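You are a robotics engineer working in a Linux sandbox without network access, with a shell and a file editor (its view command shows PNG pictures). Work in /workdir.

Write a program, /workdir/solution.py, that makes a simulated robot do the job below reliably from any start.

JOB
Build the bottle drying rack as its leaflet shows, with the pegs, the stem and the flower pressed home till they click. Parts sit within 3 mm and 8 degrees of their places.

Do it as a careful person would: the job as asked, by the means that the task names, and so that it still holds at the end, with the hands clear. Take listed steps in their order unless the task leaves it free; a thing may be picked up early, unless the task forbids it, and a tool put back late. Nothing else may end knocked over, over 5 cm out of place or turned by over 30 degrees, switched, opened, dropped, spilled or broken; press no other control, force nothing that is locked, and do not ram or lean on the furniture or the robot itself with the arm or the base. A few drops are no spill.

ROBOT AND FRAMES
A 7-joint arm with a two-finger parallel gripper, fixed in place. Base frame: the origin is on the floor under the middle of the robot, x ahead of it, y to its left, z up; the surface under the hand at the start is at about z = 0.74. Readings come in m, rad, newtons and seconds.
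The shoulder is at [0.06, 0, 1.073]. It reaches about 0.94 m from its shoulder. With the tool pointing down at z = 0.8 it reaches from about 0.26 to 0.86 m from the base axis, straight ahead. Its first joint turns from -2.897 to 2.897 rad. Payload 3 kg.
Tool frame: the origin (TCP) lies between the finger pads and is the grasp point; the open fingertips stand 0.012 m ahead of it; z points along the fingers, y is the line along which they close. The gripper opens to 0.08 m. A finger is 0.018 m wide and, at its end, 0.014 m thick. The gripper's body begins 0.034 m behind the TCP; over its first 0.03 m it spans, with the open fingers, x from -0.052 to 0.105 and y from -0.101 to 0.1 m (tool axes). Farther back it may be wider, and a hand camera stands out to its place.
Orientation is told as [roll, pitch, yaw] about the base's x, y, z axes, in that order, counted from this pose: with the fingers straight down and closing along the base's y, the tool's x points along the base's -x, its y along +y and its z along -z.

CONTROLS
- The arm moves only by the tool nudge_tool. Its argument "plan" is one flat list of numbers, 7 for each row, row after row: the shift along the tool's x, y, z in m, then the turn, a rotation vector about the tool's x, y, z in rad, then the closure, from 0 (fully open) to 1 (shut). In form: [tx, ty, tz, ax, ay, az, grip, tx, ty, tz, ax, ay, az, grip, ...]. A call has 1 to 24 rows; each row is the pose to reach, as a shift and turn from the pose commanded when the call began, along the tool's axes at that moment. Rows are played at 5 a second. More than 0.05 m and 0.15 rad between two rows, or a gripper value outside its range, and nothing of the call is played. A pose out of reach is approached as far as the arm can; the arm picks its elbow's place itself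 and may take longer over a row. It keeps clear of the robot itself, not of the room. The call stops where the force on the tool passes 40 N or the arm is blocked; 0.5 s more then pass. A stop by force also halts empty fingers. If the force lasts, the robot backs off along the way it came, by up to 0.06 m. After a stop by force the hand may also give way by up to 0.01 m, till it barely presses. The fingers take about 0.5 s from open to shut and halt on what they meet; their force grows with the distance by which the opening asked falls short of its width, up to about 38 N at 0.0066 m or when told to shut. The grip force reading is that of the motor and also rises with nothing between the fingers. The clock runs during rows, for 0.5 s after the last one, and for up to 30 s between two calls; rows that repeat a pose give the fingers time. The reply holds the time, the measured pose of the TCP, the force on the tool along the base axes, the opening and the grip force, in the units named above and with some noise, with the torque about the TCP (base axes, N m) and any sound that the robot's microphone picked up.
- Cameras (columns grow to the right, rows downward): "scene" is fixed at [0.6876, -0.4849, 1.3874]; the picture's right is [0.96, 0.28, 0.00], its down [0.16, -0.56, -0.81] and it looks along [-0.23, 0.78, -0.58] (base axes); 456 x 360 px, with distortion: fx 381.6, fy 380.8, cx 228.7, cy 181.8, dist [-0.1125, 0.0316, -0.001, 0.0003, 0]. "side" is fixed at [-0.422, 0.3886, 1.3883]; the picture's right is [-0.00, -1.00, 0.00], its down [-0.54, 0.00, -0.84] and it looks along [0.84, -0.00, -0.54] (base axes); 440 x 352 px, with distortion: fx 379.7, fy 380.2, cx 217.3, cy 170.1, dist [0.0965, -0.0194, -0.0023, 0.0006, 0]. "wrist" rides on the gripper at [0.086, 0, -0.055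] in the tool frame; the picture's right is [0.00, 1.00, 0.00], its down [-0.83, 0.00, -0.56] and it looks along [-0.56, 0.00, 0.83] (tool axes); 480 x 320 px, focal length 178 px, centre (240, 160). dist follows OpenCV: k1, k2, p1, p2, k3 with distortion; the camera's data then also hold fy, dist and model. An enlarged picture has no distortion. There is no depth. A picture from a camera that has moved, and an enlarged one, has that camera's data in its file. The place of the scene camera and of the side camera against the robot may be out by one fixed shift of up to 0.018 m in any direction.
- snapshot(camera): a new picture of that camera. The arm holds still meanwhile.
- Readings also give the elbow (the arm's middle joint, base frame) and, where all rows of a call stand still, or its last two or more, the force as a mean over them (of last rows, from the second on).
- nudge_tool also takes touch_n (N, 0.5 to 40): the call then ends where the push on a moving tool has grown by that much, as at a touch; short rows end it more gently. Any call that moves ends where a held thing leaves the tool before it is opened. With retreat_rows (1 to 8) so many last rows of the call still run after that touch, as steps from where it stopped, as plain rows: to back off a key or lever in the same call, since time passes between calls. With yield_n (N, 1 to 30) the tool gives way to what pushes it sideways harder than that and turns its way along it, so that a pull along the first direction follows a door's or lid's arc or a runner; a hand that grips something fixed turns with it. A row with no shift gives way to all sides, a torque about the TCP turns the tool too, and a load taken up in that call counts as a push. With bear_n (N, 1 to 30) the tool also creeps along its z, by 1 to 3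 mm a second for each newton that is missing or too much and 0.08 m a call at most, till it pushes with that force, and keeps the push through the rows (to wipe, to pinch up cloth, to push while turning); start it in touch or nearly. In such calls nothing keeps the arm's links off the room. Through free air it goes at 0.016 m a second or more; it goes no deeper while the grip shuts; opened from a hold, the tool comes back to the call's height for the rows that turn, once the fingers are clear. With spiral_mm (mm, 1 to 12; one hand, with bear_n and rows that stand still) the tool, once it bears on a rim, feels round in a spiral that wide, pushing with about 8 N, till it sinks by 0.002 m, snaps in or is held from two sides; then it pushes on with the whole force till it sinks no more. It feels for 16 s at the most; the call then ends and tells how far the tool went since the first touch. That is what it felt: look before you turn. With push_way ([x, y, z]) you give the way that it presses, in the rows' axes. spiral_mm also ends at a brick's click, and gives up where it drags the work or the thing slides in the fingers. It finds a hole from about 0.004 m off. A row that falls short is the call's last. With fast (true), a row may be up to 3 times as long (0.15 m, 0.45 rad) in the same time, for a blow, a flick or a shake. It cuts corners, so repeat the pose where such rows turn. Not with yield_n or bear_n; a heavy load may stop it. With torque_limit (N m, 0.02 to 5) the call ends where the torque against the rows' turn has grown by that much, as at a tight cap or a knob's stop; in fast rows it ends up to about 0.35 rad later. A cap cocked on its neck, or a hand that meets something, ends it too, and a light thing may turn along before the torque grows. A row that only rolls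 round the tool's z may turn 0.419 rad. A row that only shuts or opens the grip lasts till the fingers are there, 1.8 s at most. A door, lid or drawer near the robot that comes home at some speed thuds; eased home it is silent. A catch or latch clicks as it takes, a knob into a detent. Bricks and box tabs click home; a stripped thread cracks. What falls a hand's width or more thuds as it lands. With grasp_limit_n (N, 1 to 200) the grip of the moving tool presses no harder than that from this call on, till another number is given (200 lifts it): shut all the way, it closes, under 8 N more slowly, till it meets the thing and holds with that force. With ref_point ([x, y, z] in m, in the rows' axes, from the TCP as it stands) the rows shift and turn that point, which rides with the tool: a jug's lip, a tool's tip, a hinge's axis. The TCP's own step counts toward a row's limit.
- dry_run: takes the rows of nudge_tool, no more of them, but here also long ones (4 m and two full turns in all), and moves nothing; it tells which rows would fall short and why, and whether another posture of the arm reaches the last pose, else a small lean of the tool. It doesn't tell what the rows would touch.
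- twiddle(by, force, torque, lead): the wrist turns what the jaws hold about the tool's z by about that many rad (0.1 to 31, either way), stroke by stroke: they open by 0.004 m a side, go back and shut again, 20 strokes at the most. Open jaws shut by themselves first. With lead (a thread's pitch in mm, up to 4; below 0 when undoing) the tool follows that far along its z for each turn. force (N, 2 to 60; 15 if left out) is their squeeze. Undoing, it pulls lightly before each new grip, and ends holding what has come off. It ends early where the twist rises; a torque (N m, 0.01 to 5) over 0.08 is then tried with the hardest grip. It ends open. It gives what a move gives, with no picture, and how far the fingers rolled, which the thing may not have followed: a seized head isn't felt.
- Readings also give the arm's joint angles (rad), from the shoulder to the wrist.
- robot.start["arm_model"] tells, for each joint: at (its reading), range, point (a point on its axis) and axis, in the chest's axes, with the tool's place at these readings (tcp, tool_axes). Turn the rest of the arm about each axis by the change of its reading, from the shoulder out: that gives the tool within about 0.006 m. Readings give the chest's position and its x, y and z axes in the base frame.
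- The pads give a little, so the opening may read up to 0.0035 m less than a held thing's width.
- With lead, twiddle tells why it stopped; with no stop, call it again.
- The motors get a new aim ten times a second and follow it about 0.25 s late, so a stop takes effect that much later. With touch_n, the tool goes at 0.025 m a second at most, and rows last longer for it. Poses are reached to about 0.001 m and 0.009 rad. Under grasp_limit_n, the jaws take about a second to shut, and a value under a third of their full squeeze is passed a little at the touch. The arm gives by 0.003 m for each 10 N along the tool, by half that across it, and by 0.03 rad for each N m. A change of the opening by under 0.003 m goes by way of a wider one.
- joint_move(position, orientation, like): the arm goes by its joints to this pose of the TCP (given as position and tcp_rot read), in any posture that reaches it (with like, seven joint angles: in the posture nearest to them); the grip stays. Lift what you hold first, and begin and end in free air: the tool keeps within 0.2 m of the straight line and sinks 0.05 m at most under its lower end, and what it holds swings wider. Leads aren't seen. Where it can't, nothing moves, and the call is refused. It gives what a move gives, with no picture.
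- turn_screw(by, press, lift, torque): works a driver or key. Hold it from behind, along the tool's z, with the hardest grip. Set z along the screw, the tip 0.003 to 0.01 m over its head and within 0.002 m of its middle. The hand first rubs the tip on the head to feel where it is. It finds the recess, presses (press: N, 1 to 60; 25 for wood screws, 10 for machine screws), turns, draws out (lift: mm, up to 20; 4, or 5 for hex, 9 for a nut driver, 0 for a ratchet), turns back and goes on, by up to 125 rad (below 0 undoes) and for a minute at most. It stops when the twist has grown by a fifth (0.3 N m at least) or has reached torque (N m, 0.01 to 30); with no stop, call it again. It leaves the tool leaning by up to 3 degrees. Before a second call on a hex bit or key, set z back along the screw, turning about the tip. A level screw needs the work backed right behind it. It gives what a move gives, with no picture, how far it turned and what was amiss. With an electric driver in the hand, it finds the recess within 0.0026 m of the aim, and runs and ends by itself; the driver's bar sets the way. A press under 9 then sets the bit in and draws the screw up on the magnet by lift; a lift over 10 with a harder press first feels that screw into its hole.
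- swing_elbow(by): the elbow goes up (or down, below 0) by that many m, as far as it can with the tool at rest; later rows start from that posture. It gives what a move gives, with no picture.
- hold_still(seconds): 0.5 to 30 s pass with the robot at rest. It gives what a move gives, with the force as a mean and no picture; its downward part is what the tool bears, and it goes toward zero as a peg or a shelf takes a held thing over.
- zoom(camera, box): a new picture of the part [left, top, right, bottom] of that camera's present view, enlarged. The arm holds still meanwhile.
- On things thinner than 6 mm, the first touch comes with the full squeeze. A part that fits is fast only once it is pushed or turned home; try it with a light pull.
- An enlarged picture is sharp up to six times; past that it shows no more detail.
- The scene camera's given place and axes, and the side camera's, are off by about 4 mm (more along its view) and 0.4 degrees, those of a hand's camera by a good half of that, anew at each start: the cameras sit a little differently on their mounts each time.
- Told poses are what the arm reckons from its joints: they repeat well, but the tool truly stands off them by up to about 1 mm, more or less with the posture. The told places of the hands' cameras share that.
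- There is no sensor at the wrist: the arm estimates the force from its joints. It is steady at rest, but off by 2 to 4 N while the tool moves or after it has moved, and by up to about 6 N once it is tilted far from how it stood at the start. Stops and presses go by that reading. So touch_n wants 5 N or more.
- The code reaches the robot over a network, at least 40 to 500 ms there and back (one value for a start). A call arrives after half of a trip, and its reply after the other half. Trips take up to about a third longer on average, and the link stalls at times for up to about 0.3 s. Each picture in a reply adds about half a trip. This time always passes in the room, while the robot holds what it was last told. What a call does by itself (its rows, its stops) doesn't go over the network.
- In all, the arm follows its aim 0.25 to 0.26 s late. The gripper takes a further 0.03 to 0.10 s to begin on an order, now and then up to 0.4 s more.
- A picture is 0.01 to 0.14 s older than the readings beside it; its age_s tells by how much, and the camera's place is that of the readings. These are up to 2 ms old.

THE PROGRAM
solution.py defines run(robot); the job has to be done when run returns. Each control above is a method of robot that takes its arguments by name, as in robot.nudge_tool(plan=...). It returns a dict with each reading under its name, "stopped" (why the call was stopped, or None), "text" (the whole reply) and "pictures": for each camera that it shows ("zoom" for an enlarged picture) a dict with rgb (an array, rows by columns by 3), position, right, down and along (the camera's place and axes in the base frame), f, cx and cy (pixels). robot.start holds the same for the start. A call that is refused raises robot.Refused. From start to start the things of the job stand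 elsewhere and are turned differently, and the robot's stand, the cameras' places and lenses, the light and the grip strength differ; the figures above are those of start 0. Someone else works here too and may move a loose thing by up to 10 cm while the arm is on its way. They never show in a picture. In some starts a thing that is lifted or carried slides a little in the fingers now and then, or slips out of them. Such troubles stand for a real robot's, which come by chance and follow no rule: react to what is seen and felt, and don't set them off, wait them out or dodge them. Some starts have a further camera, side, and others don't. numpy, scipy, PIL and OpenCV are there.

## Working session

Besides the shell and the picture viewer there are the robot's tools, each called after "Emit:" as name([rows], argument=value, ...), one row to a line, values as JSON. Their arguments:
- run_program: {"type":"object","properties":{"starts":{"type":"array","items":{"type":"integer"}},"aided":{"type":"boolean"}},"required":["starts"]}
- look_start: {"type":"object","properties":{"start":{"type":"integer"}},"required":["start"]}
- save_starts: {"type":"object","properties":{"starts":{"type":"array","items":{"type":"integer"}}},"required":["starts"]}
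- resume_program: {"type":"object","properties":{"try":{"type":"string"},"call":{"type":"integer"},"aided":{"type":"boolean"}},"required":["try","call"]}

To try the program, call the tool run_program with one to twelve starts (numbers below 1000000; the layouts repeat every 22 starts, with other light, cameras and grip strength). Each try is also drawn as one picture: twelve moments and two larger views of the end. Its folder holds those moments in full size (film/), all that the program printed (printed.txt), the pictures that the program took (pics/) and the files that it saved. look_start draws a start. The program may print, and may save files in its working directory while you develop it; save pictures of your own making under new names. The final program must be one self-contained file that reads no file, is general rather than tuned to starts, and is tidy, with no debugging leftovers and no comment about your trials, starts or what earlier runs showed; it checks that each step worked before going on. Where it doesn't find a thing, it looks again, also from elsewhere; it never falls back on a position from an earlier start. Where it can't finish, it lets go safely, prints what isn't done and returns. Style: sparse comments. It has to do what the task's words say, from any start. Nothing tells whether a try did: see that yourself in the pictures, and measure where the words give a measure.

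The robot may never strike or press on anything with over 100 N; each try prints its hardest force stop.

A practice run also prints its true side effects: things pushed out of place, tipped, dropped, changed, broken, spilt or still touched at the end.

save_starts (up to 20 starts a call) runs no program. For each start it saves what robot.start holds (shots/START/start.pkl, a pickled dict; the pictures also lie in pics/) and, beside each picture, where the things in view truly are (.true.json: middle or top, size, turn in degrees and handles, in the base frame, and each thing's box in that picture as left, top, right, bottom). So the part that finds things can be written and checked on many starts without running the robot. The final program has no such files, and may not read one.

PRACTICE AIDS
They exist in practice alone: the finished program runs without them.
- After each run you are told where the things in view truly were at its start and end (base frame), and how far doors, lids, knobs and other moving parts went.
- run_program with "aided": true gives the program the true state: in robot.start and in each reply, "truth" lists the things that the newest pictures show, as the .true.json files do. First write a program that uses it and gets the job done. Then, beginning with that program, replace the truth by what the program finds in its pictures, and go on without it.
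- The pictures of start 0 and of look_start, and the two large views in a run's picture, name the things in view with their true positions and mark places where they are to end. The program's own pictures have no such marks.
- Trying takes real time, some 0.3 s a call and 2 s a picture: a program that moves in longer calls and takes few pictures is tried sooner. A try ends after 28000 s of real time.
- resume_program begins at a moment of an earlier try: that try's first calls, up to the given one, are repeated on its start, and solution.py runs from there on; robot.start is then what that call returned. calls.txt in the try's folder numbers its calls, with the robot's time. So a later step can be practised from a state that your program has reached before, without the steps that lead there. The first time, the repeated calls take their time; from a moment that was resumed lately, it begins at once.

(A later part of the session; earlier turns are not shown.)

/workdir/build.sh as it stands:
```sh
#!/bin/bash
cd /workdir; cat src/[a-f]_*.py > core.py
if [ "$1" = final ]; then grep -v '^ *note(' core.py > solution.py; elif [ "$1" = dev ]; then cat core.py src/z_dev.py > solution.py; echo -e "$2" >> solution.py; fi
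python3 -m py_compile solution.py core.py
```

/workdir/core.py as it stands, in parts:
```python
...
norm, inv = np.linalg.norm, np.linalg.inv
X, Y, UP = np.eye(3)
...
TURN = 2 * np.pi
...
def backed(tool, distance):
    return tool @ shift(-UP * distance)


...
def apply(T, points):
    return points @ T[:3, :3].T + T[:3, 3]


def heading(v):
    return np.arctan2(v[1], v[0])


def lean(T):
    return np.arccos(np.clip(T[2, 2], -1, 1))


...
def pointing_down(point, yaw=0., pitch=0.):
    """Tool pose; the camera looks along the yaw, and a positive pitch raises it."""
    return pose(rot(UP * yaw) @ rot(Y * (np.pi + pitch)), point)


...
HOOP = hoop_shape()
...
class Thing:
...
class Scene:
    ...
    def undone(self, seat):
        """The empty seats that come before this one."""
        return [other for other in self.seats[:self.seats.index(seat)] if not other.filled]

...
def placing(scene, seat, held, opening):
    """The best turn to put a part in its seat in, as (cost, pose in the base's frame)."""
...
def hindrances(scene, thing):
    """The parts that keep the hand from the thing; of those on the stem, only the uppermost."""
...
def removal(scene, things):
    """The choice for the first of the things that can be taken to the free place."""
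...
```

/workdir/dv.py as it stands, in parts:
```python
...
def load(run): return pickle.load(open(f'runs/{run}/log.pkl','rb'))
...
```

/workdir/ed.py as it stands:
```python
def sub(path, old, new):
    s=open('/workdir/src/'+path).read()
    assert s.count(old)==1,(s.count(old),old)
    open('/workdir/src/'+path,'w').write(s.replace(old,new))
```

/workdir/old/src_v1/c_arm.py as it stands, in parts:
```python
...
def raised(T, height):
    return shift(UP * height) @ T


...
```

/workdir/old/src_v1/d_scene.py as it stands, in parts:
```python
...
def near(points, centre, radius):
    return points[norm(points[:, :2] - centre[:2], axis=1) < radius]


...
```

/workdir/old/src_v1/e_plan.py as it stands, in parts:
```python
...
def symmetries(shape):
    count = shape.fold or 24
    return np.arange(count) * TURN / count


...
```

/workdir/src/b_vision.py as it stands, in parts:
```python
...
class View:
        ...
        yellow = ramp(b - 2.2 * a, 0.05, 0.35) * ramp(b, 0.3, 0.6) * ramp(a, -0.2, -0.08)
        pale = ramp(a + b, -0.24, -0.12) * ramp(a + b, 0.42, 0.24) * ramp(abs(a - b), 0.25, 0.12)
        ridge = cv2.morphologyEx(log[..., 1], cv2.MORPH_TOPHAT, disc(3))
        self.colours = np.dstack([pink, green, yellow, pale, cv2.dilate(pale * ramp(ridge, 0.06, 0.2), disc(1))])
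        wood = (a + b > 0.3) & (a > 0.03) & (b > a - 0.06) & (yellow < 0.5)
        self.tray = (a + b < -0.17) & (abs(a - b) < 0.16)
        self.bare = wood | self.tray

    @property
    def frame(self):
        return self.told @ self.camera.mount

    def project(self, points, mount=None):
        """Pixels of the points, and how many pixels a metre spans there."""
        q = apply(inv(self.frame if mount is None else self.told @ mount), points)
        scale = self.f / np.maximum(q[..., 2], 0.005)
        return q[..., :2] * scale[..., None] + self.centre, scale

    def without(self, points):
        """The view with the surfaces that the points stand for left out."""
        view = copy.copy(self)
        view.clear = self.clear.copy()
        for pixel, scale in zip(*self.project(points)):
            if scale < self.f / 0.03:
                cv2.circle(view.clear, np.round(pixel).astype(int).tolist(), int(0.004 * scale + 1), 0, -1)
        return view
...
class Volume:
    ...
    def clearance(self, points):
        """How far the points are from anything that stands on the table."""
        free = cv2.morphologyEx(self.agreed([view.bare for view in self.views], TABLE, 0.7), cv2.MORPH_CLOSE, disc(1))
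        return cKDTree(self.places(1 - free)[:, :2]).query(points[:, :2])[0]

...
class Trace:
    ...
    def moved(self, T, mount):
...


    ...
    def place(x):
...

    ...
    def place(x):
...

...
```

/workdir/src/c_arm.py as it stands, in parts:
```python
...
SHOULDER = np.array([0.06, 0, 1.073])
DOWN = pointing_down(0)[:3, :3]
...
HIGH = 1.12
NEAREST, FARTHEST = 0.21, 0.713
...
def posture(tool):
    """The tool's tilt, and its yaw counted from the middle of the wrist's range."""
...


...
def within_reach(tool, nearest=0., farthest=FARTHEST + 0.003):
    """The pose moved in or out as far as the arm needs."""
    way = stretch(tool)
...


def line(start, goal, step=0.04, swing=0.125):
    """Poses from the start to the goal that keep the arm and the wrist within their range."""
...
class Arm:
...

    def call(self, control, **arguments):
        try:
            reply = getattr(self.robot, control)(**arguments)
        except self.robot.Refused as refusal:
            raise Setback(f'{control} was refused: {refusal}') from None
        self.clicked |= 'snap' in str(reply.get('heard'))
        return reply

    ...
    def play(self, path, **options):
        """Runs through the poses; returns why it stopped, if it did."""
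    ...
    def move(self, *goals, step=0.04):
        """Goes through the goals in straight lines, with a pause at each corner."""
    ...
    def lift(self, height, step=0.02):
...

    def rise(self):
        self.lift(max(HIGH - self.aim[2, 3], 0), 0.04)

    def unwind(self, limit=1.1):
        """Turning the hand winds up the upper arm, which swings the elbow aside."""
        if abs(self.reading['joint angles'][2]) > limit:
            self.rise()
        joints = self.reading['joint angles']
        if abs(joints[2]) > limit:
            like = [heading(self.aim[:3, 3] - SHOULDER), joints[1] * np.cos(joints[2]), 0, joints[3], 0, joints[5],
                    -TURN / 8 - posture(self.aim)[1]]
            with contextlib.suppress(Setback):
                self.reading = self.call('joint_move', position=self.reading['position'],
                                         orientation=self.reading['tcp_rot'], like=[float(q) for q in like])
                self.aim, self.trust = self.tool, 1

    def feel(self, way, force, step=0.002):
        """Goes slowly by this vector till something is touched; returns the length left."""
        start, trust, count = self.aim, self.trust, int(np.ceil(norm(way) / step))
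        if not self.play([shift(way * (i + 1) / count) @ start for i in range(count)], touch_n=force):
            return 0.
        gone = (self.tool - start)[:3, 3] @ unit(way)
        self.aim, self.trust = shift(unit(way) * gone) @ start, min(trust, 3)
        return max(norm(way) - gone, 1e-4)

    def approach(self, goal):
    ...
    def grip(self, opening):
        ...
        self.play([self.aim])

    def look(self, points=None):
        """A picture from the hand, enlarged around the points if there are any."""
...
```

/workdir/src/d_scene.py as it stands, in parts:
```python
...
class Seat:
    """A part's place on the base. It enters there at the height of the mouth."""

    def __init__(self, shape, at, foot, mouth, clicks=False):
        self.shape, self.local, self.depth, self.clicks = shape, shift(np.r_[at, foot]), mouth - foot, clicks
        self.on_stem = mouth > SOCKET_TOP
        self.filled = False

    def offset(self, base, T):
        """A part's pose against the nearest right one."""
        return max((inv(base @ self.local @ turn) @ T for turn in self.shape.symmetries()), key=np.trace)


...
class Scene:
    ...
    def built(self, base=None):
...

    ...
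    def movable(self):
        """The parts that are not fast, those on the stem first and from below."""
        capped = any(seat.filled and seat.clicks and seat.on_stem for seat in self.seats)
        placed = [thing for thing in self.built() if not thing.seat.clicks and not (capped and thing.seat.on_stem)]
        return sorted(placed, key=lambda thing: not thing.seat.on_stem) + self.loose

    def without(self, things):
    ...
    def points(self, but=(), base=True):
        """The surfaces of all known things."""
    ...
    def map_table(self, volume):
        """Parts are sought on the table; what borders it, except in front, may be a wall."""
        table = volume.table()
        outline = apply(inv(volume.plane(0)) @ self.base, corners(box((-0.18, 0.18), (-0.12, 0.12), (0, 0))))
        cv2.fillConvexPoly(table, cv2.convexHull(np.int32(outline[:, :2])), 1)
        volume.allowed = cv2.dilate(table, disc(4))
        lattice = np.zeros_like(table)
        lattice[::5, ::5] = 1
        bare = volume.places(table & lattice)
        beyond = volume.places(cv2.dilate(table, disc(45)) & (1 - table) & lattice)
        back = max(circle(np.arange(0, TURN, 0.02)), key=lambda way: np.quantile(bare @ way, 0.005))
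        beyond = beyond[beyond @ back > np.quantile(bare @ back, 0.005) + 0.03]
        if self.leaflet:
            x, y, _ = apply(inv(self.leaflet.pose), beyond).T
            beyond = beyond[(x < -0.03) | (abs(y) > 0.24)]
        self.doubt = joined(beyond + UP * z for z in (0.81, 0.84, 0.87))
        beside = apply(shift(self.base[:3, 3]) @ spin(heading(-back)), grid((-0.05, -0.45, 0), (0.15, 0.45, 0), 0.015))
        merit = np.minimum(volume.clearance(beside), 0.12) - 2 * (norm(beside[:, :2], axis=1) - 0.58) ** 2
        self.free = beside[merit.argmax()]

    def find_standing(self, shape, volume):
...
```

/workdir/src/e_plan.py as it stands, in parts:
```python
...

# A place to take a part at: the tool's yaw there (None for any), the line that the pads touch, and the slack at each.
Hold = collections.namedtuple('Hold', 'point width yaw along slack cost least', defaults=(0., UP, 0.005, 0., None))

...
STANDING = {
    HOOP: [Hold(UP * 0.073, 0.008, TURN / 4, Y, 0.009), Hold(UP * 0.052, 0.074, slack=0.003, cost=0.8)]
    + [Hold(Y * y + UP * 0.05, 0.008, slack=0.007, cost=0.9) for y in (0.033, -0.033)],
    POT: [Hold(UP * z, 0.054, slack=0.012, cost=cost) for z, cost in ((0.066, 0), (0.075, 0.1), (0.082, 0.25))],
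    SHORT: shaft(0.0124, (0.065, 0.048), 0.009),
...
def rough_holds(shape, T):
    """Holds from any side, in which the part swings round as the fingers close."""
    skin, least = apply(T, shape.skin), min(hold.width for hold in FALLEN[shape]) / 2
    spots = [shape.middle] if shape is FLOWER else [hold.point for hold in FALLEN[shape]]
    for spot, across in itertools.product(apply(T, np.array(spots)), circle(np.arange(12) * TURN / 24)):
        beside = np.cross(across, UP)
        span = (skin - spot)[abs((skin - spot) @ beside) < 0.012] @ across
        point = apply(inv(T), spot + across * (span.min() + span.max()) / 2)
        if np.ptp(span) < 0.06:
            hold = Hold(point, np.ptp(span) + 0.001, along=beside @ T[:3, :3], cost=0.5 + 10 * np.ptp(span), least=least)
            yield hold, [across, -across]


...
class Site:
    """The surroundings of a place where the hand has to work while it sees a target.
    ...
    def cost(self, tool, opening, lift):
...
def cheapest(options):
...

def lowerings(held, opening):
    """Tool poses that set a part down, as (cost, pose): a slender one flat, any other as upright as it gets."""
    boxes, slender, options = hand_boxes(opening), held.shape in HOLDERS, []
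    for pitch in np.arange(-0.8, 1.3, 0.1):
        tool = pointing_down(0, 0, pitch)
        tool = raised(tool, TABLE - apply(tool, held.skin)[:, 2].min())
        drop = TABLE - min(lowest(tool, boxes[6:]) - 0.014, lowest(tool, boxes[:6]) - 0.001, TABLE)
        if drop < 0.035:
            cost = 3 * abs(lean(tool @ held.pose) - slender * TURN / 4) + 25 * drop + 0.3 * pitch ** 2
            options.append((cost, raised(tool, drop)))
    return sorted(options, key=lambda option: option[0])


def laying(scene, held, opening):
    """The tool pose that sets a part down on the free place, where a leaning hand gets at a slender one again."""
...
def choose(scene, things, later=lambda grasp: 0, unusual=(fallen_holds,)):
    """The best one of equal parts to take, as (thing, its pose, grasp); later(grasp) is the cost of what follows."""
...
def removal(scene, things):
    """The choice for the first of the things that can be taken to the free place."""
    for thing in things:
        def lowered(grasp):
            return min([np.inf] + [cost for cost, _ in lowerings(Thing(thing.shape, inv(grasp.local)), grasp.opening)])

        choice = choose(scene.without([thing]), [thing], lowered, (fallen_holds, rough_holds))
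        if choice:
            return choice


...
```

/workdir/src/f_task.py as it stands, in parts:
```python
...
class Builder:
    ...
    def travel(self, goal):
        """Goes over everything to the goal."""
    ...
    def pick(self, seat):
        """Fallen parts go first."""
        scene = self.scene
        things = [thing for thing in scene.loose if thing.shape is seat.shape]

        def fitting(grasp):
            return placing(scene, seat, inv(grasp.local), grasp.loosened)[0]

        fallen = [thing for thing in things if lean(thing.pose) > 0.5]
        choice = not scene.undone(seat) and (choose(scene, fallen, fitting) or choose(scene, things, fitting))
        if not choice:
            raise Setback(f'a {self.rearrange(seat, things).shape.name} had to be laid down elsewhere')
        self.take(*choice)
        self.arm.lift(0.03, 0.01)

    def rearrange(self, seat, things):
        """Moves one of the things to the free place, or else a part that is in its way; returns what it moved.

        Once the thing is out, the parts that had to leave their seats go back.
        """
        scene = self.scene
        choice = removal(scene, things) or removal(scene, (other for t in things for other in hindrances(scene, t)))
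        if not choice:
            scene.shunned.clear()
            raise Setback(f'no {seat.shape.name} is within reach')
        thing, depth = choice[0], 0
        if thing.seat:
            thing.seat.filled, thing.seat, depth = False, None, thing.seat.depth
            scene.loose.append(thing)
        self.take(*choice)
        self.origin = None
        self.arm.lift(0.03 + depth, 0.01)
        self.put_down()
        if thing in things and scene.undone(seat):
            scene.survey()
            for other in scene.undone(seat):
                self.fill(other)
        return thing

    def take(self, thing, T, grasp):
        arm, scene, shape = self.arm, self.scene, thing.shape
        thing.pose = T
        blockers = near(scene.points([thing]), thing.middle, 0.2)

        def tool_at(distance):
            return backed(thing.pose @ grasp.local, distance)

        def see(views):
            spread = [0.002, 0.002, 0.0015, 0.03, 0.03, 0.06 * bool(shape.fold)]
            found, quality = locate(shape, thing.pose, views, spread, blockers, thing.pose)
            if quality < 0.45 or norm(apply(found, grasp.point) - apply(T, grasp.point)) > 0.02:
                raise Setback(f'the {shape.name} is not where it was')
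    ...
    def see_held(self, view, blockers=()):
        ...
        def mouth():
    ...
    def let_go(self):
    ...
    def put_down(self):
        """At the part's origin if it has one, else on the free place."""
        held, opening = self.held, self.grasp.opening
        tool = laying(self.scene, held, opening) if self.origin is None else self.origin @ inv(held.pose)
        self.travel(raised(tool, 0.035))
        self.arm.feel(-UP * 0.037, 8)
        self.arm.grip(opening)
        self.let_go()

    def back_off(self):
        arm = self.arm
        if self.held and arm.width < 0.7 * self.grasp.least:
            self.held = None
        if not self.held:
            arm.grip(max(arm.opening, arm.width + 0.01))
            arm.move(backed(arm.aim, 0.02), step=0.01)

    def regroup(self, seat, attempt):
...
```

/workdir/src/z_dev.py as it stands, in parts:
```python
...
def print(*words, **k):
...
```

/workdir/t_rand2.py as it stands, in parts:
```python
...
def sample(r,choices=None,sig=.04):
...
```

```bash
cd /workdir; cat ed.py; cat > e_038.py <<'EOF'
from ed import sub
# arm: right a flipped wrist
sub('c_arm.py', '''    def rise(self):
        self.lift(max(HIGH - self.aim[2, 3], 0), 0.04)

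    def unwind(self, limit=1.1):
        """Turning the hand winds up the upper arm, which swings the elbow aside."""
        if abs(self.reading['joint angles'][2]) > limit:
            self.rise()
        joints = self.reading['joint angles']
        if abs(joints[2]) > limit:
            like = [heading(self.aim[:3, 3] - SHOULDER), joints[1] * np.cos(joints[2]), 0, joints[3], 0, joints[5],
                    -TURN / 8 - posture(self.aim)[1]]
            with contextlib.suppress(Setback):
                self.reading = self.call('joint_move', position=self.reading['position'],
                                         orientation=self.reading['tcp_rot'], like=[float(q) for q in like])
                self.aim, self.trust = self.tool, 1
''', '''    def rise(self):
        try:
            self.lift(max(HIGH - self.aim[2, 3], 0), 0.04)
        finally:
            point = self.tool[:3, 3]
            if self.flipped and point[2] > 1:
                self.change_posture(within_reach(pointing_down(point, heading(point)), NEAREST, FARTHEST - 0.01))

    def unwind(self, limit=1.1):
        """Turning the hand winds up the upper arm, which swings the elbow aside."""
        if abs(self.joints[2]) > limit or self.flipped:
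            self.rise()
        if abs(self.joints[2]) > limit:
            self.change_posture(self.tool)

    def change_posture(self, tool):
        """Goes by the joints to the pose, with the elbow up and the wrist in line."""
        joints, angles = self.joints, Rotation.from_matrix(tool[:3, :3] @ DOWN.T).as_euler('xyz')
        like = np.array([heading(tool[:3, 3] - SHOULDER), joints[1] * np.cos(joints[2]), 0, joints[3], 0, joints[5],
                         -TURN / 8 - posture(tool)[1]])
        with contextlib.suppress(Setback):
            self.reading = self.call('joint_move', position=tool[:3, 3].tolist(), orientation=angles.tolist(),
                                     like=like.tolist())
            self.aim, self.trust = self.tool, 1
''')
sub('c_arm.py', '''    def call(self, control, **arguments):''', '''    @property
    def joints(self):
        return self.reading['joint angles']

    @property
    def flipped(self):
        """A far lean may turn the wrist over, which leaves it little range."""
        return abs(self.joints[4]) > 2.2

    def call(self, control, **arguments):''')

# scene
sub('d_scene.py', '''    """A part's place on the base. It enters there at the height of the mouth."""
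''', '''    """A part's place on the base. It enters there at the height of the mouth; `source` is where it stood before."""
''')
sub('d_scene.py', '''        self.filled = False

    def offset''', '''        self.filled, self.source = False, None

    def offset''')
sub('d_scene.py', '''        placed = [thing for thing in self.built() if not thing.seat.clicks and not (capped and thing.seat.on_stem)]
''', '''        placed = [thing for thing in self.built()
                  if thing.seat.source is not None and not (thing.seat.clicks or capped and thing.seat.on_stem)]
''')
sub('d_scene.py', '''        merit = np.minimum(volume.clearance(beside), 0.12) - 2 * (norm(beside[:, :2], axis=1) - 0.58) ** 2
        self.free = beside[merit.argmax()]
''', '''        space = np.minimum(volume.clearance(beside), cKDTree(self.ridges).query(beside)[0])
        self.free = beside[np.argmax(np.minimum(space, 0.12) - 2 * (norm(beside[:, :2], axis=1) - 0.58) ** 2)]
''')

# planning
sub('e_plan.py', '''def lowerings(held, opening):''', '''def returning(scene, seat, held, opening):
    """The best turn to put a seat's part back at its source in, as (cost, pose)."""
    site, turns = Site(scene, seat.source[None, :3, 3]), seat.source @ np.array(seat.shape.symmetries())
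    return cheapest((site.cost(T @ inv(held), opening, 0), T) for T in turns)


def lowerings(held, opening):''')
sub('e_plan.py', '''    """The choice for the first of the things that can be taken to the free place."""
    for thing in things:
        def lowered(grasp):
            return min([np.inf] + [cost for cost, _ in lowerings(Thing(thing.shape, inv(grasp.local)), grasp.opening)])

        choice = choose(scene.without([thing]), [thing], lowered, (fallen_holds, rough_holds))
''', '''    """The choice for the first of the things that can be taken back to its source, or to the free place."""
    for thing in things:
        def later(grasp):
            if thing.seat:
                return returning(scene, thing.seat, inv(grasp.local), grasp.opening)[0]
            return min([np.inf] + [cost for cost, _ in lowerings(Thing(thing.shape, inv(grasp.local)), grasp.opening)])

        choice = choose(scene.without([thing]), [thing], later, () if thing.seat else (fallen_holds, rough_holds))
''')
sub('e_plan.py', '''            hold = Hold(point, np.ptp(span) + 0.001, along=beside @ T[:3, :3], cost=0.5 + 10 * np.ptp(span), least=least)
            yield hold, [across, -across]
''', '''            width = np.ptp(span) + 0.001
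            yield Hold(point, width, along=beside @ T[:3, :3], cost=0.5 + 10 * width, least=least), [across, -across]
''')
sub('e_plan.py', '''# A place to take a part at: the tool's yaw there (None for any), the line that the pads touch, and the slack at each.
''', '''# A place to take a part at: the tool's yaw there (None for any), the line that the pads touch, the slack at each,
# and the least width that they may close to.
''')

# task
sub('f_task.py', '''        self.take(*choice)
        self.arm.lift(0.03, 0.01)

    def rearrange(self, seat, things):
        """Moves one of the things to the free place, or else a part that is in its way; returns what it moved.
''', '''        self.take(*choice)
        if lean(self.origin) < 0.2:
            seat.source = self.origin
        self.arm.lift(0.03, 0.01)

    def rearrange(self, seat, things):
        """Moves one of the things to the free place, or else a part out of its way; returns what it moved.
''')
sub('f_task.py', '''        thing, depth = choice[0], 0
        if thing.seat:
            thing.seat.filled, thing.seat, depth = False, None, thing.seat.depth
            scene.loose.append(thing)
        self.take(*choice)
        self.origin = None
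        self.arm.lift(0.03 + depth, 0.01)
''', '''        thing = choice[0]
        self.take(*choice)
        self.origin, depth = None, 0
        if thing.seat:
            thing.seat.filled, depth = False, thing.seat.depth
            self.origin = returning(scene, thing.seat, self.held.pose, self.grasp.opening)[1]
        self.arm.lift(0.03 + depth, 0.01)
''')
sub('f_task.py', '''        blockers = near(scene.points([thing]), thing.middle, 0.2)
''', '''        blockers = near(scene.without([thing]).points(), thing.middle, 0.2)
''')
sub('f_task.py', '''        held, opening = self.held, self.grasp.opening
        tool = laying(self.scene, held, opening) if self.origin is None else self.origin @ inv(held.pose)
        self.travel(raised(tool, 0.035))
        self.arm.feel(-UP * 0.037, 8)
        self.arm.grip(opening)
        self.let_go()
''', '''        arm, held, opening = self.arm, self.held, self.grasp.opening
        if self.origin is None:
            self.travel(raised(laying(self.scene, held, opening), 0.035))
        else:
            self.travel(raised(self.origin, 0.035) @ inv(held.pose))
            with contextlib.suppress(Setback):
                self.see_held(arm.look(apply(arm.tool, held.skin)))
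            arm.move(raised(self.origin, 0.035) @ inv(held.pose))
        arm.feel(-UP * 0.037, 8)
        arm.grip(opening)
        self.scene.loose.append(Thing(held.shape, arm.tool @ held.pose))
        self.let_go()
''')
sub('f_task.py', '''            arm.grip(max(arm.opening, arm.width + 0.01))
            arm.move(backed(arm.aim, 0.02), step=0.01)
''', '''            arm.grip(max(arm.opening, arm.width + 0.01))
            arm.play(line(arm.aim, backed(arm.aim, 0.02), 0.01))
''')
EOF
python3 e_038.py && ./build.sh && awk 'length>120{print FILENAME": "FNR": "length}' src/[a-f]_*.py; python3 -c "
from scipy.spatial import cKDTree; import numpy as np
print(cKDTree(np.zeros((0,3))).query(np.ones((2,3))))"; grep -n "def clearance" -A12 src/b_vision.py; grep -n "def rims" -A22 src/b_vision.py; cat t_rand3.py
```

```text
def sub(path, old, new):
    s=open('/workdir/src/'+path).read()
    assert s.count(old)==1,(s.count(old),old)
    open('/workdir/src/'+path,'w').write(s.replace(old,new))
src/d_scene.py: 250: 127
src/f_task.py: 131: 133
(array([inf, inf]), array([0, 0]))
155:    def clearance(self, points):
156-        """How far the points are from anything that stands on the table."""
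157-        free = cv2.morphologyEx(self.agreed([view.bare for view in self.views], TABLE, 0.7), cv2.MORPH_CLOSE, disc(1))
158-        return cKDTree(self.places(1 - free)[:, :2]).query(points[:, :2])[0]
159-
160-    def rims(self):
161-        """Points on the raised edges of the trays."""
162-        trays = self.agreed([view.tray for view in self.views], TABLE + 0.008, 0.4) * self.allowed
163-        trays, edges = cv2.morphologyEx(trays, cv2.MORPH_OPEN, disc(2)), np.zeros_like(trays)
164-        for outline in cv2.findContours(trays, cv2.RETR_EXTERNAL, cv2.CHAIN_APPROX_SIMPLE)[0]:
165-            if cv2.contourArea(outline) * self.STEP ** 2 > 0.02:
166-                cv2.polylines(edges, [cv2.convexHull(outline)], True, 1)
167-        return self.places(edges) + UP * (TABLE + 0.011)
160:    def rims(self):
161-        """Points on the raised edges of the trays."""
162-        trays = self.agreed([view.tray for view in self.views], TABLE + 0.008, 0.4) * self.allowed
163-        trays, edges = cv2.morphologyEx(trays, cv2.MORPH_OPEN, disc(2)), np.zeros_like(trays)
164-        for outline in cv2.findContours(trays, cv2.RETR_EXTERNAL, cv2.CHAIN_APPROX_SIMPLE)[0]:
165-            if cv2.contourArea(outline) * self.STEP ** 2 > 0.02:
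166-                cv2.polylines(edges, [cv2.convexHull(outline)], True, 1)
167-        return self.places(edges) + UP * (TABLE + 0.011)
168-
169-    def level(self, k, colour):
170-        if (k, colour) not in self.levels:
171-            images = (cv2.merge([view.colours[..., colour] * view.clear, view.clear]) for view in self.views)
172-            total, seen = cv2.split(sum(view.warp(image, self.plane(k * self.RISE), self.cells)
173-                                        for view, image in zip(self.views, images)))
174-            level = (total / np.maximum(seen, 1.4)) ** 2
175-            self.levels[k, colour] = np.pad(np.uint8(level * 255), round(self.MARGIN / self.STEP))
176-        return self.levels[k, colour]
177-
178-    def blobs(self, colour, count):
179-        """The points where the views agree most on the colour."""
180-        pad, layers = round(self.MARGIN / self.STEP), np.arange(1, 30) + round(TABLE / self.RISE)
181-        stack = np.array([self.level(k, colour)[pad:-pad, pad:-pad] for k in layers], np.float32)
182-        stack = ndimage.gaussian_filter(stack, (0.7, 1.5, 1.5)) * self.allowed / 255
from t_rand2 import *
r=np.random.default_rng(1); C=Counter(); ims=[]
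bad=[8,21,23,33,43,54,55,62,64,65,68,72,74,76,94,96,102,103,105,107,109,110,116,118]
for it in range(120):
    sc,th,seat,run,on=sample(r,[16])
    if it not in bad[int(sys.argv[1])::2]: continue
    out=[]; t0=time.time()
    for k in range(10):
        if removal(sc,[th]): out.append('FREE'); break
        H=hindrances(sc,th); c=removal(sc,H)
        if not c: out.append('stuck %d'%len(H)); break
        out.append(sc.seats.index(c[0].seat)); c[0].seat.filled=False
    print(it,'lean %.0f'%np.degrees(lean(th.pose)),apply(inv(sc.base),th.middle).round(3),out,'%.0fs'%(time.time()-t0),flush=True)
```

```bash
cd /workdir; cat > e_038b.py <<'EOF'
from ed import sub
sub('f_task.py', '''        self.scene.loose.append(Thing(held.shape, arm.tool @ held.pose))
''', '')
sub('f_task.py', '''        self.put_down()
        if thing in things and scene.undone(seat):
''', '''        self.put_down()
        if thing.seat:
            scene.loose.append(Thing(thing.shape, self.origin))
        elif thing in things and scene.undone(seat):
''')
EOF
python3 e_038b.py && ./build.sh; cat t_rand2.py
```

```text
from t_rand import *
from t_why import why
def sample(r,choices=None,sig=.04):
    runs=['028_start%d'%s for s in (77,78,79,84,86,87)]+['026_start%d'%s for s in (29,36,37,38,39,41)]
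    i=r.choice(choices) if choices else r.integers(17); run=r.choice(runs); sc,st=scene_at(run,i); seat=sc.seats[i]; shape=seat.shape
    a,b=st['held'][3][:3,3],(sc.base@seat.local)[:3,3]; others=sc.points(); tree=cKDTree(others[others[:,2]>.762])
    for _ in range(200):
        T=rest(shape,r); p=a+(b-a)*r.uniform()+r.normal(size=3)*sig; T=shift(p-apply(T,shape.middle))@T; sk=apply(T,shape.skin)
        on=(abs(apply(inv(sc.base),sk)[:,:2])<[.16,.1]).all(1)
        if on.any() and not on.all(): continue
        T=raised(T,TABLE+PLATE*on.all()+.002*r.uniform(0,2)*(not on.all())-sk[:,2].min()); th=Thing(shape,T)
        if tree.query(th.skin)[0].min()>.003: break
    sc.loose.append(th); return sc,th,seat,run,on.all()
def feas(sc,th,holds,first=False):
    site=pick_site(sc,th); best=np.inf
    for g in fallen_grasps(th.shape,th.pose,site.floor,holds):
        best=min(best,site.cost(th.pose@g.local,g.opening,APPROACH))
        if best<.6: break
    return best
if __name__=='__main__':
    r=np.random.default_rng(int(sys.argv[1])); C=Counter(); bad=[]
    for it in range(int(sys.argv[2])):
        sc,th,seat,run,on=sample(r,eval(sys.argv[3]) if len(sys.argv)>3 else None); t0=time.time()
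        a=feas(sc,th,fallen_holds); b=feas(sc,th,rough_holds) if a>1.2 else 0
        res='ok' if a<1.2 else 'tight' if a<9 else 'rough' if b<9 else 'NONE'
        C[th.shape.name,res]+=1
        if a>1.2: print(it,run,th.shape.name,'base' if on else 'table','lean %.0f'%np.degrees(lean(th.pose)),'%.2f %.2f'%(a,b),apply(inv(sc.base),th.middle).round(3),'r %.2f'%norm(th.middle[:2]),'%.0fs'%(time.time()-t0),flush=True)
    print(sorted(C.items()))
```

```bash
cd /workdir; cat t_rand.py | head -40; grep -n "scene.loose.append" src/f_task.py
```

```text
from t_top import *
from collections import Counter
# random resting poses in recorded scenes
def rest(shape,r):
    k=r.uniform()
    if shape in (HOOP,): R=spin(TURN/4*r.choice([-1,1]),Y)
    elif shape in (SHORT,TALL): R=spin(TURN/4+0.0025/(shape.height-.02),Y)
    elif shape is STEM: R=spin(TURN/4+.03,Y)
    elif shape in (POT,SLEEVE): R=spin(TURN/4,Y)
    elif shape in (WIDE,NARROW): R=spin(1.05,Y) if k<.5 else spin(np.pi,Y)
    else: R=spin(1.19,Y)@spin(np.pi) if k<.5 else spin(np.pi-.28,Y)
    return spin(r.uniform(0,TURN))@R
def scene_at(run,i):
    S=pickle.load(open(f'runs/{run}/states.pkl','rb')); n=[k for k in sorted(S) if S[k][0]=='install' and sum(S[k][1]['filled'])==i][0]
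    return case(run,n),S[n][1]
if __name__=='__main__':
  r=np.random.default_rng(int(sys.argv[1])); runs=['028_start%d'%s for s in (77,78,79,84,86,87)]+['026_start%d'%s for s in (29,36,37,38,39,41)]; C=Counter()
  for it in range(int(sys.argv[2])):
    i=r.choice(eval(sys.argv[3])) if len(sys.argv)>3 else r.integers(17); run=r.choice(runs); sc,st=scene_at(run,i); seat=sc.seats[i]; shape=seat.shape
    a,b=st['held'][3][:3,3],(sc.base@seat.local)[:3,3]; others=sc.points(); tree=cKDTree(others[others[:,2]>.762])
    for _ in range(200):
        T=rest(shape,r); p=a+(b-a)*r.uniform()+r.normal(size=3)*.04; T=shift(p-apply(T,shape.middle))@T; sk=apply(T,shape.skin)
        on=(abs(apply(inv(sc.base),sk)[:,:2])<[.16,.1]).all(1)
        if on.any() and not on.all(): continue
        T=raised(T,TABLE+PLATE*on.all()+.002*r.uniform(0,2)*(not on.all())-sk[:,2].min()); th=Thing(shape,T)
        if tree.query(th.skin)[0].min()>.003: break
    sc.loose.append(th); txt,c=plan(sc,th,seat); res=txt.split()[0]
    if res=='lay':
        _,T,g=c; sc.loose.remove(th); held=Thing(shape,inv(g.local)); tool=laying(sc,held,g.opening); T=tool@held.pose; l=lean(T)
        if shape in (HOOP,SHORT,TALL,STEM):
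            T=raised(T,TABLE+.003-apply(T,shape.skin)[:,2].min()); th=Thing(shape,T); sc.loose.append(th); t2=plan(sc,th,seat)[0]; txt+='\n        then '+t2; res+='+'+t2.split()[0]
        else: txt+=' -> lean %.0f'%np.degrees(l)
    C[shape.name,res]+=1; print(it,run,i,shape.name,'base' if on.all() else 'table','lean %.0f'%np.degrees(lean(th.pose)),txt,flush=True)
  print(sorted(C.items()))
74:            scene.loose.append(Thing(thing.shape, self.origin))
```

```bash
cd /workdir; cat > t_rand4.py <<'EOF'
from t_rand2 import *
r=np.random.default_rng(1); C=Counter(); ims=[]
bad=[8,21,23,33,43,54,55,62,64,65,68,72,74,76,94,96,102,103,105,107,109,110,116,118]
for it in range(120):
    sc,th,seat,run,on=sample(r,[16])
    if it not in bad[int(sys.argv[1])::2]: continue
    S=pickle.load(open(f'runs/{run}/states.pkl','rb'))
    for k in sorted(S):
        if S[k][0]=='install': sc.seats[sum(S[k][1]['filled'])].source=S[k][1]['held'][3]
    out=[]; t0=time.time(); gone=[]
    for k in range(10):
        if removal(sc,[th]): out.append('FREE'); break
        H=hindrances(sc,th); c=removal(sc,H)
        if not c: out.append('stuck %d'%len(H)); break
        s=c[0].seat; g=c[2]
        cost,T=returning(sc.without([c[0]]),s,inv(g.local),g.opening)
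        out.append((sc.seats.index(s),round(g.cost,1),round(cost,1))); s.filled=False; sc.loose.append(Thing(s.shape,T)); gone.append(s)
    back=[]
    if out[-1]=='FREE':
        sc.loose.remove(th)
        for s in sc.undone(seat):
            c=choose(sc,[t for t in sc.loose if t.shape is s.shape],lambda g: placing(sc,s,inv(g.local),g.loosened)[0])
            back.append((sc.seats.index(s),c and round(c[2].cost,1)))
            if c: sc.loose.remove(c[0])
            s.filled=True
    print(it,'lean %.0f'%np.degrees(lean(th.pose)),apply(inv(sc.base),th.middle).round(3),[tuple(map(float,o)) if type(o) is tuple else o for o in out],'back',[(a,b and float(b)) for a,b in back],'%.0fs'%(time.time()-t0),flush=True)
EOF
(OMP_NUM_THREADS=1 OPENBLAS_NUM_THREADS=1 timeout 500 python3 t_rand4.py 0 > v/r4a.txt 2>&1 &  OMP_NUM_THREADS=1 OPENBLAS_NUM_THREADS=1 timeout 500 python3 t_rand4.py 1 > v/r4b.txt 2>&1; wait); cat v/r4a.txt v/r4b.txt | cut -c1-330
```

```text
8 lean 68 [-0.098 -0.052  0.036] [(4.0, 1.3, 0.1), 'stuck 2'] back [] 41s
23 lean 68 [0.027 0.014 0.036] [(15.0, 0.0, 0.0), (0.0, 0.8, 0.8), (5.0, 0.1, 0.0), 'FREE'] back [(0, 0.2), (5, 0.1), (15, np.float64(0.0))] 73s
43 lean 68 [-0.32  -0.234  0.019] ['stuck 0'] back [] 2s
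55 lean 68 [-0.064 -0.05   0.036] [(1.0, 0.8, 0.0), 'stuck 3'] back [] 41s
64 lean 164 [-0.134  0.071  0.033] [(15.0, 0.1, 0.2), 'FREE'] back [(15, 0.1)] 29s
68 lean 164 [-0.158 -0.131  0.016] ['stuck 1'] back [] 20s
74 lean 164 [-0.034 -0.052  0.033] [(0.0, 0.8, 0.4), (1.0, 0.8, 0.3), (5.0, 0.1, 0.0), 'FREE'] back [(0, np.float64(0.0)), (1, 0.1), (5, 0.1)] 102s
94 lean 68 [-0.091  0.024  0.036] [(15.0, 0.4, 0.1), (14.0, 0.5, 0.2), (13.0, 0.6, 0.2), (0.0, 0.8, 0.0), (1.0, 0.8, 0.0), (2.0, 0.8, 0.2), (4.0, 1.0, 0.0), (3.0, 0.0, 0.1), 'FREE'] back [(0, np.float64(0.0)), (1, np.float64(0.0)), (2, np.float64(0.0)), (3, np.float64(0.0)), (4, np.float64(0.0)), (13, np.float64(0.0)), (14, np.f
21 lean 164 [-0.135  0.065  0.032] [(15.0, 0.0, 0.0), (14.0, 0.5, 0.2), (13.0, 0.6, 0.1), 'FREE'] back [(13, np.float64(0.0)), (14, np.float64(0.0)), (15, np.float64(0.0))] 69s
33 lean 68 [ 0.012 -0.     0.036] [(0.0, 0.8, 0.8), (1.0, 0.8, 0.4), (5.0, 0.1, 0.0), 'FREE'] back [(0, np.float64(0.0)), (1, 0.2), (5, 0.1)] 77s
54 lean 68 [0.093 0.038 0.036] ['stuck 0'] back [] 12s
62 lean 164 [-0.093  0.017  0.033] [(15.0, 0.1, 0.0), (0.0, 0.8, 0.0), (1.0, 0.8, 0.3), 'stuck 3'] back [] 73s
65 lean 68 [-0.137 -0.045  0.036] [(4.0, 1.3, 0.1), 'FREE'] back [(4, np.float64(0.0))] 27s
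72 lean 68 [-0.127  0.077  0.036] ['stuck 0'] back [] 15s
76 lean 164 [0.039 0.024 0.032] ['stuck 0'] back [] 23s
96 lean 68 [-0.08   0.079  0.036] [(15.0, 0.4, 0.1), (14.0, 0.5, 0.2), (13.0, 0.6, 0.2), 'FREE'] back [(13, np.float64(0.0)), (14, np.float64(0.0)), (15, 0.4)] 64s
103 lean 164 [-0.06   0.016  0.033] [(15.0, 0.1, 0.2), (0.0, 0.8, 0.0), (1.0, 0.8, 0.3), (2.0, 1.4, 0.0), (5.0, 0.1, 0.0), 'FREE'] back [(0, np.float64(0.0)), (1, np.float64(0.0)), (2, np.float64(0.0)), (5, 0.1), (15, 0.1)] 135s
```

```bash
cd /workdir; cat > e_038c.py <<'EOF'
from ed import sub
sub('e_plan.py', '''    HOOP: [Hold(UP * 0.073, 0.008, TURN / 4, Y, 0.009), Hold(UP * 0.052, 0.074, slack=0.003, cost=0.8)]
    + [Hold(Y * y + UP * 0.05, 0.008, slack=0.007, cost=0.9) for y in (0.033, -0.033)],
''', '''    HOOP: [Hold(UP * 0.073, 0.008, TURN / 4, Y, slack, cost) for slack, cost in ((0.009, 0), (0.0035, 0.7))]
    + [Hold(UP * 0.052, 0.074, slack=0.003, cost=0.8)]
    + [Hold(Y * y + UP * 0.05, 0.008, slack=0.007, cost=0.9) for y in (0.033, -0.033)],
''')
EOF
python3 e_038c.py; ./build.sh; sed -i 's/if it not in bad\[int(sys.argv\[1\])::2\]: continue/if it not in eval(sys.argv[1]): continue/' t_rand4.py; (OMP_NUM_THREADS=1 OPENBLAS_NUM_THREADS=1 timeout 400 python3 t_rand4.py '[8,62]' > v/r4a.txt 2>&1 &  OMP_NUM_THREADS=1 OPENBLAS_NUM_THREADS=1 timeout 400 python3 t_rand4.py '[55,68,74]' > v/r4b.txt 2>&1; wait); cat v/r4a.txt v/r4b.txt | sed 's/np.float64//g' | cut -c1-330
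```

```text
8 lean 68 [-0.098 -0.052  0.036] [(2.0, 0.7, 0.0), (3.0, 0.7, 0.0), (4.0, 0.0, 0.0), 'FREE'] back [(2, (0.0)), (3, (0.0)), (4, (0.0))] 61s
62 lean 164 [-0.093  0.017  0.033] [(15.0, 0.1, 0.0), (0.0, 0.7, 0.0), (1.0, 0.7, 0.0), (2.0, 0.7, 0.0), (3.0, 0.7, 0.0), (4.0, 0.0, 0.1), 'FREE'] back [(0, (0.0)), (1, (0.0)), (2, (0.0)), (3, (0.0)), (4, (0.0)), (15, 0.1)] 118s
55 lean 68 [-0.064 -0.05   0.036] [(1.0, 0.7, 0.0), (2.0, 0.7, 0.0), (3.0, 0.7, 0.0), (4.0, 0.0, 0.1), 'FREE'] back [(1, (0.0)), (2, (0.0)), (3, (0.0)), (4, (0.0))] 82s
68 lean 164 [-0.158 -0.131  0.016] [(4.0, 0.7, 0.0), 'FREE'] back [(4, (0.0))] 29s
74 lean 164 [-0.034 -0.052  0.033] [(0.0, 0.7, 0.0), (1.0, 0.7, 0.1), (5.0, 0.1, 0.0), 'FREE'] back [(0, (0.0)), (1, 0.1), (5, 0.1)] 104s
```

```bash
cd /workdir; cp -r src old/src_038; ./build.sh final; awk 'length>120{print FILENAME": "FNR": "length}' solution.py; wc -l solution.py; python3 -m pyflakes solution.py 2>&1 | head; cp solution.py old/solution_038.py
```

```text
1961 solution.py
python3.13: No module named pyflakes
```

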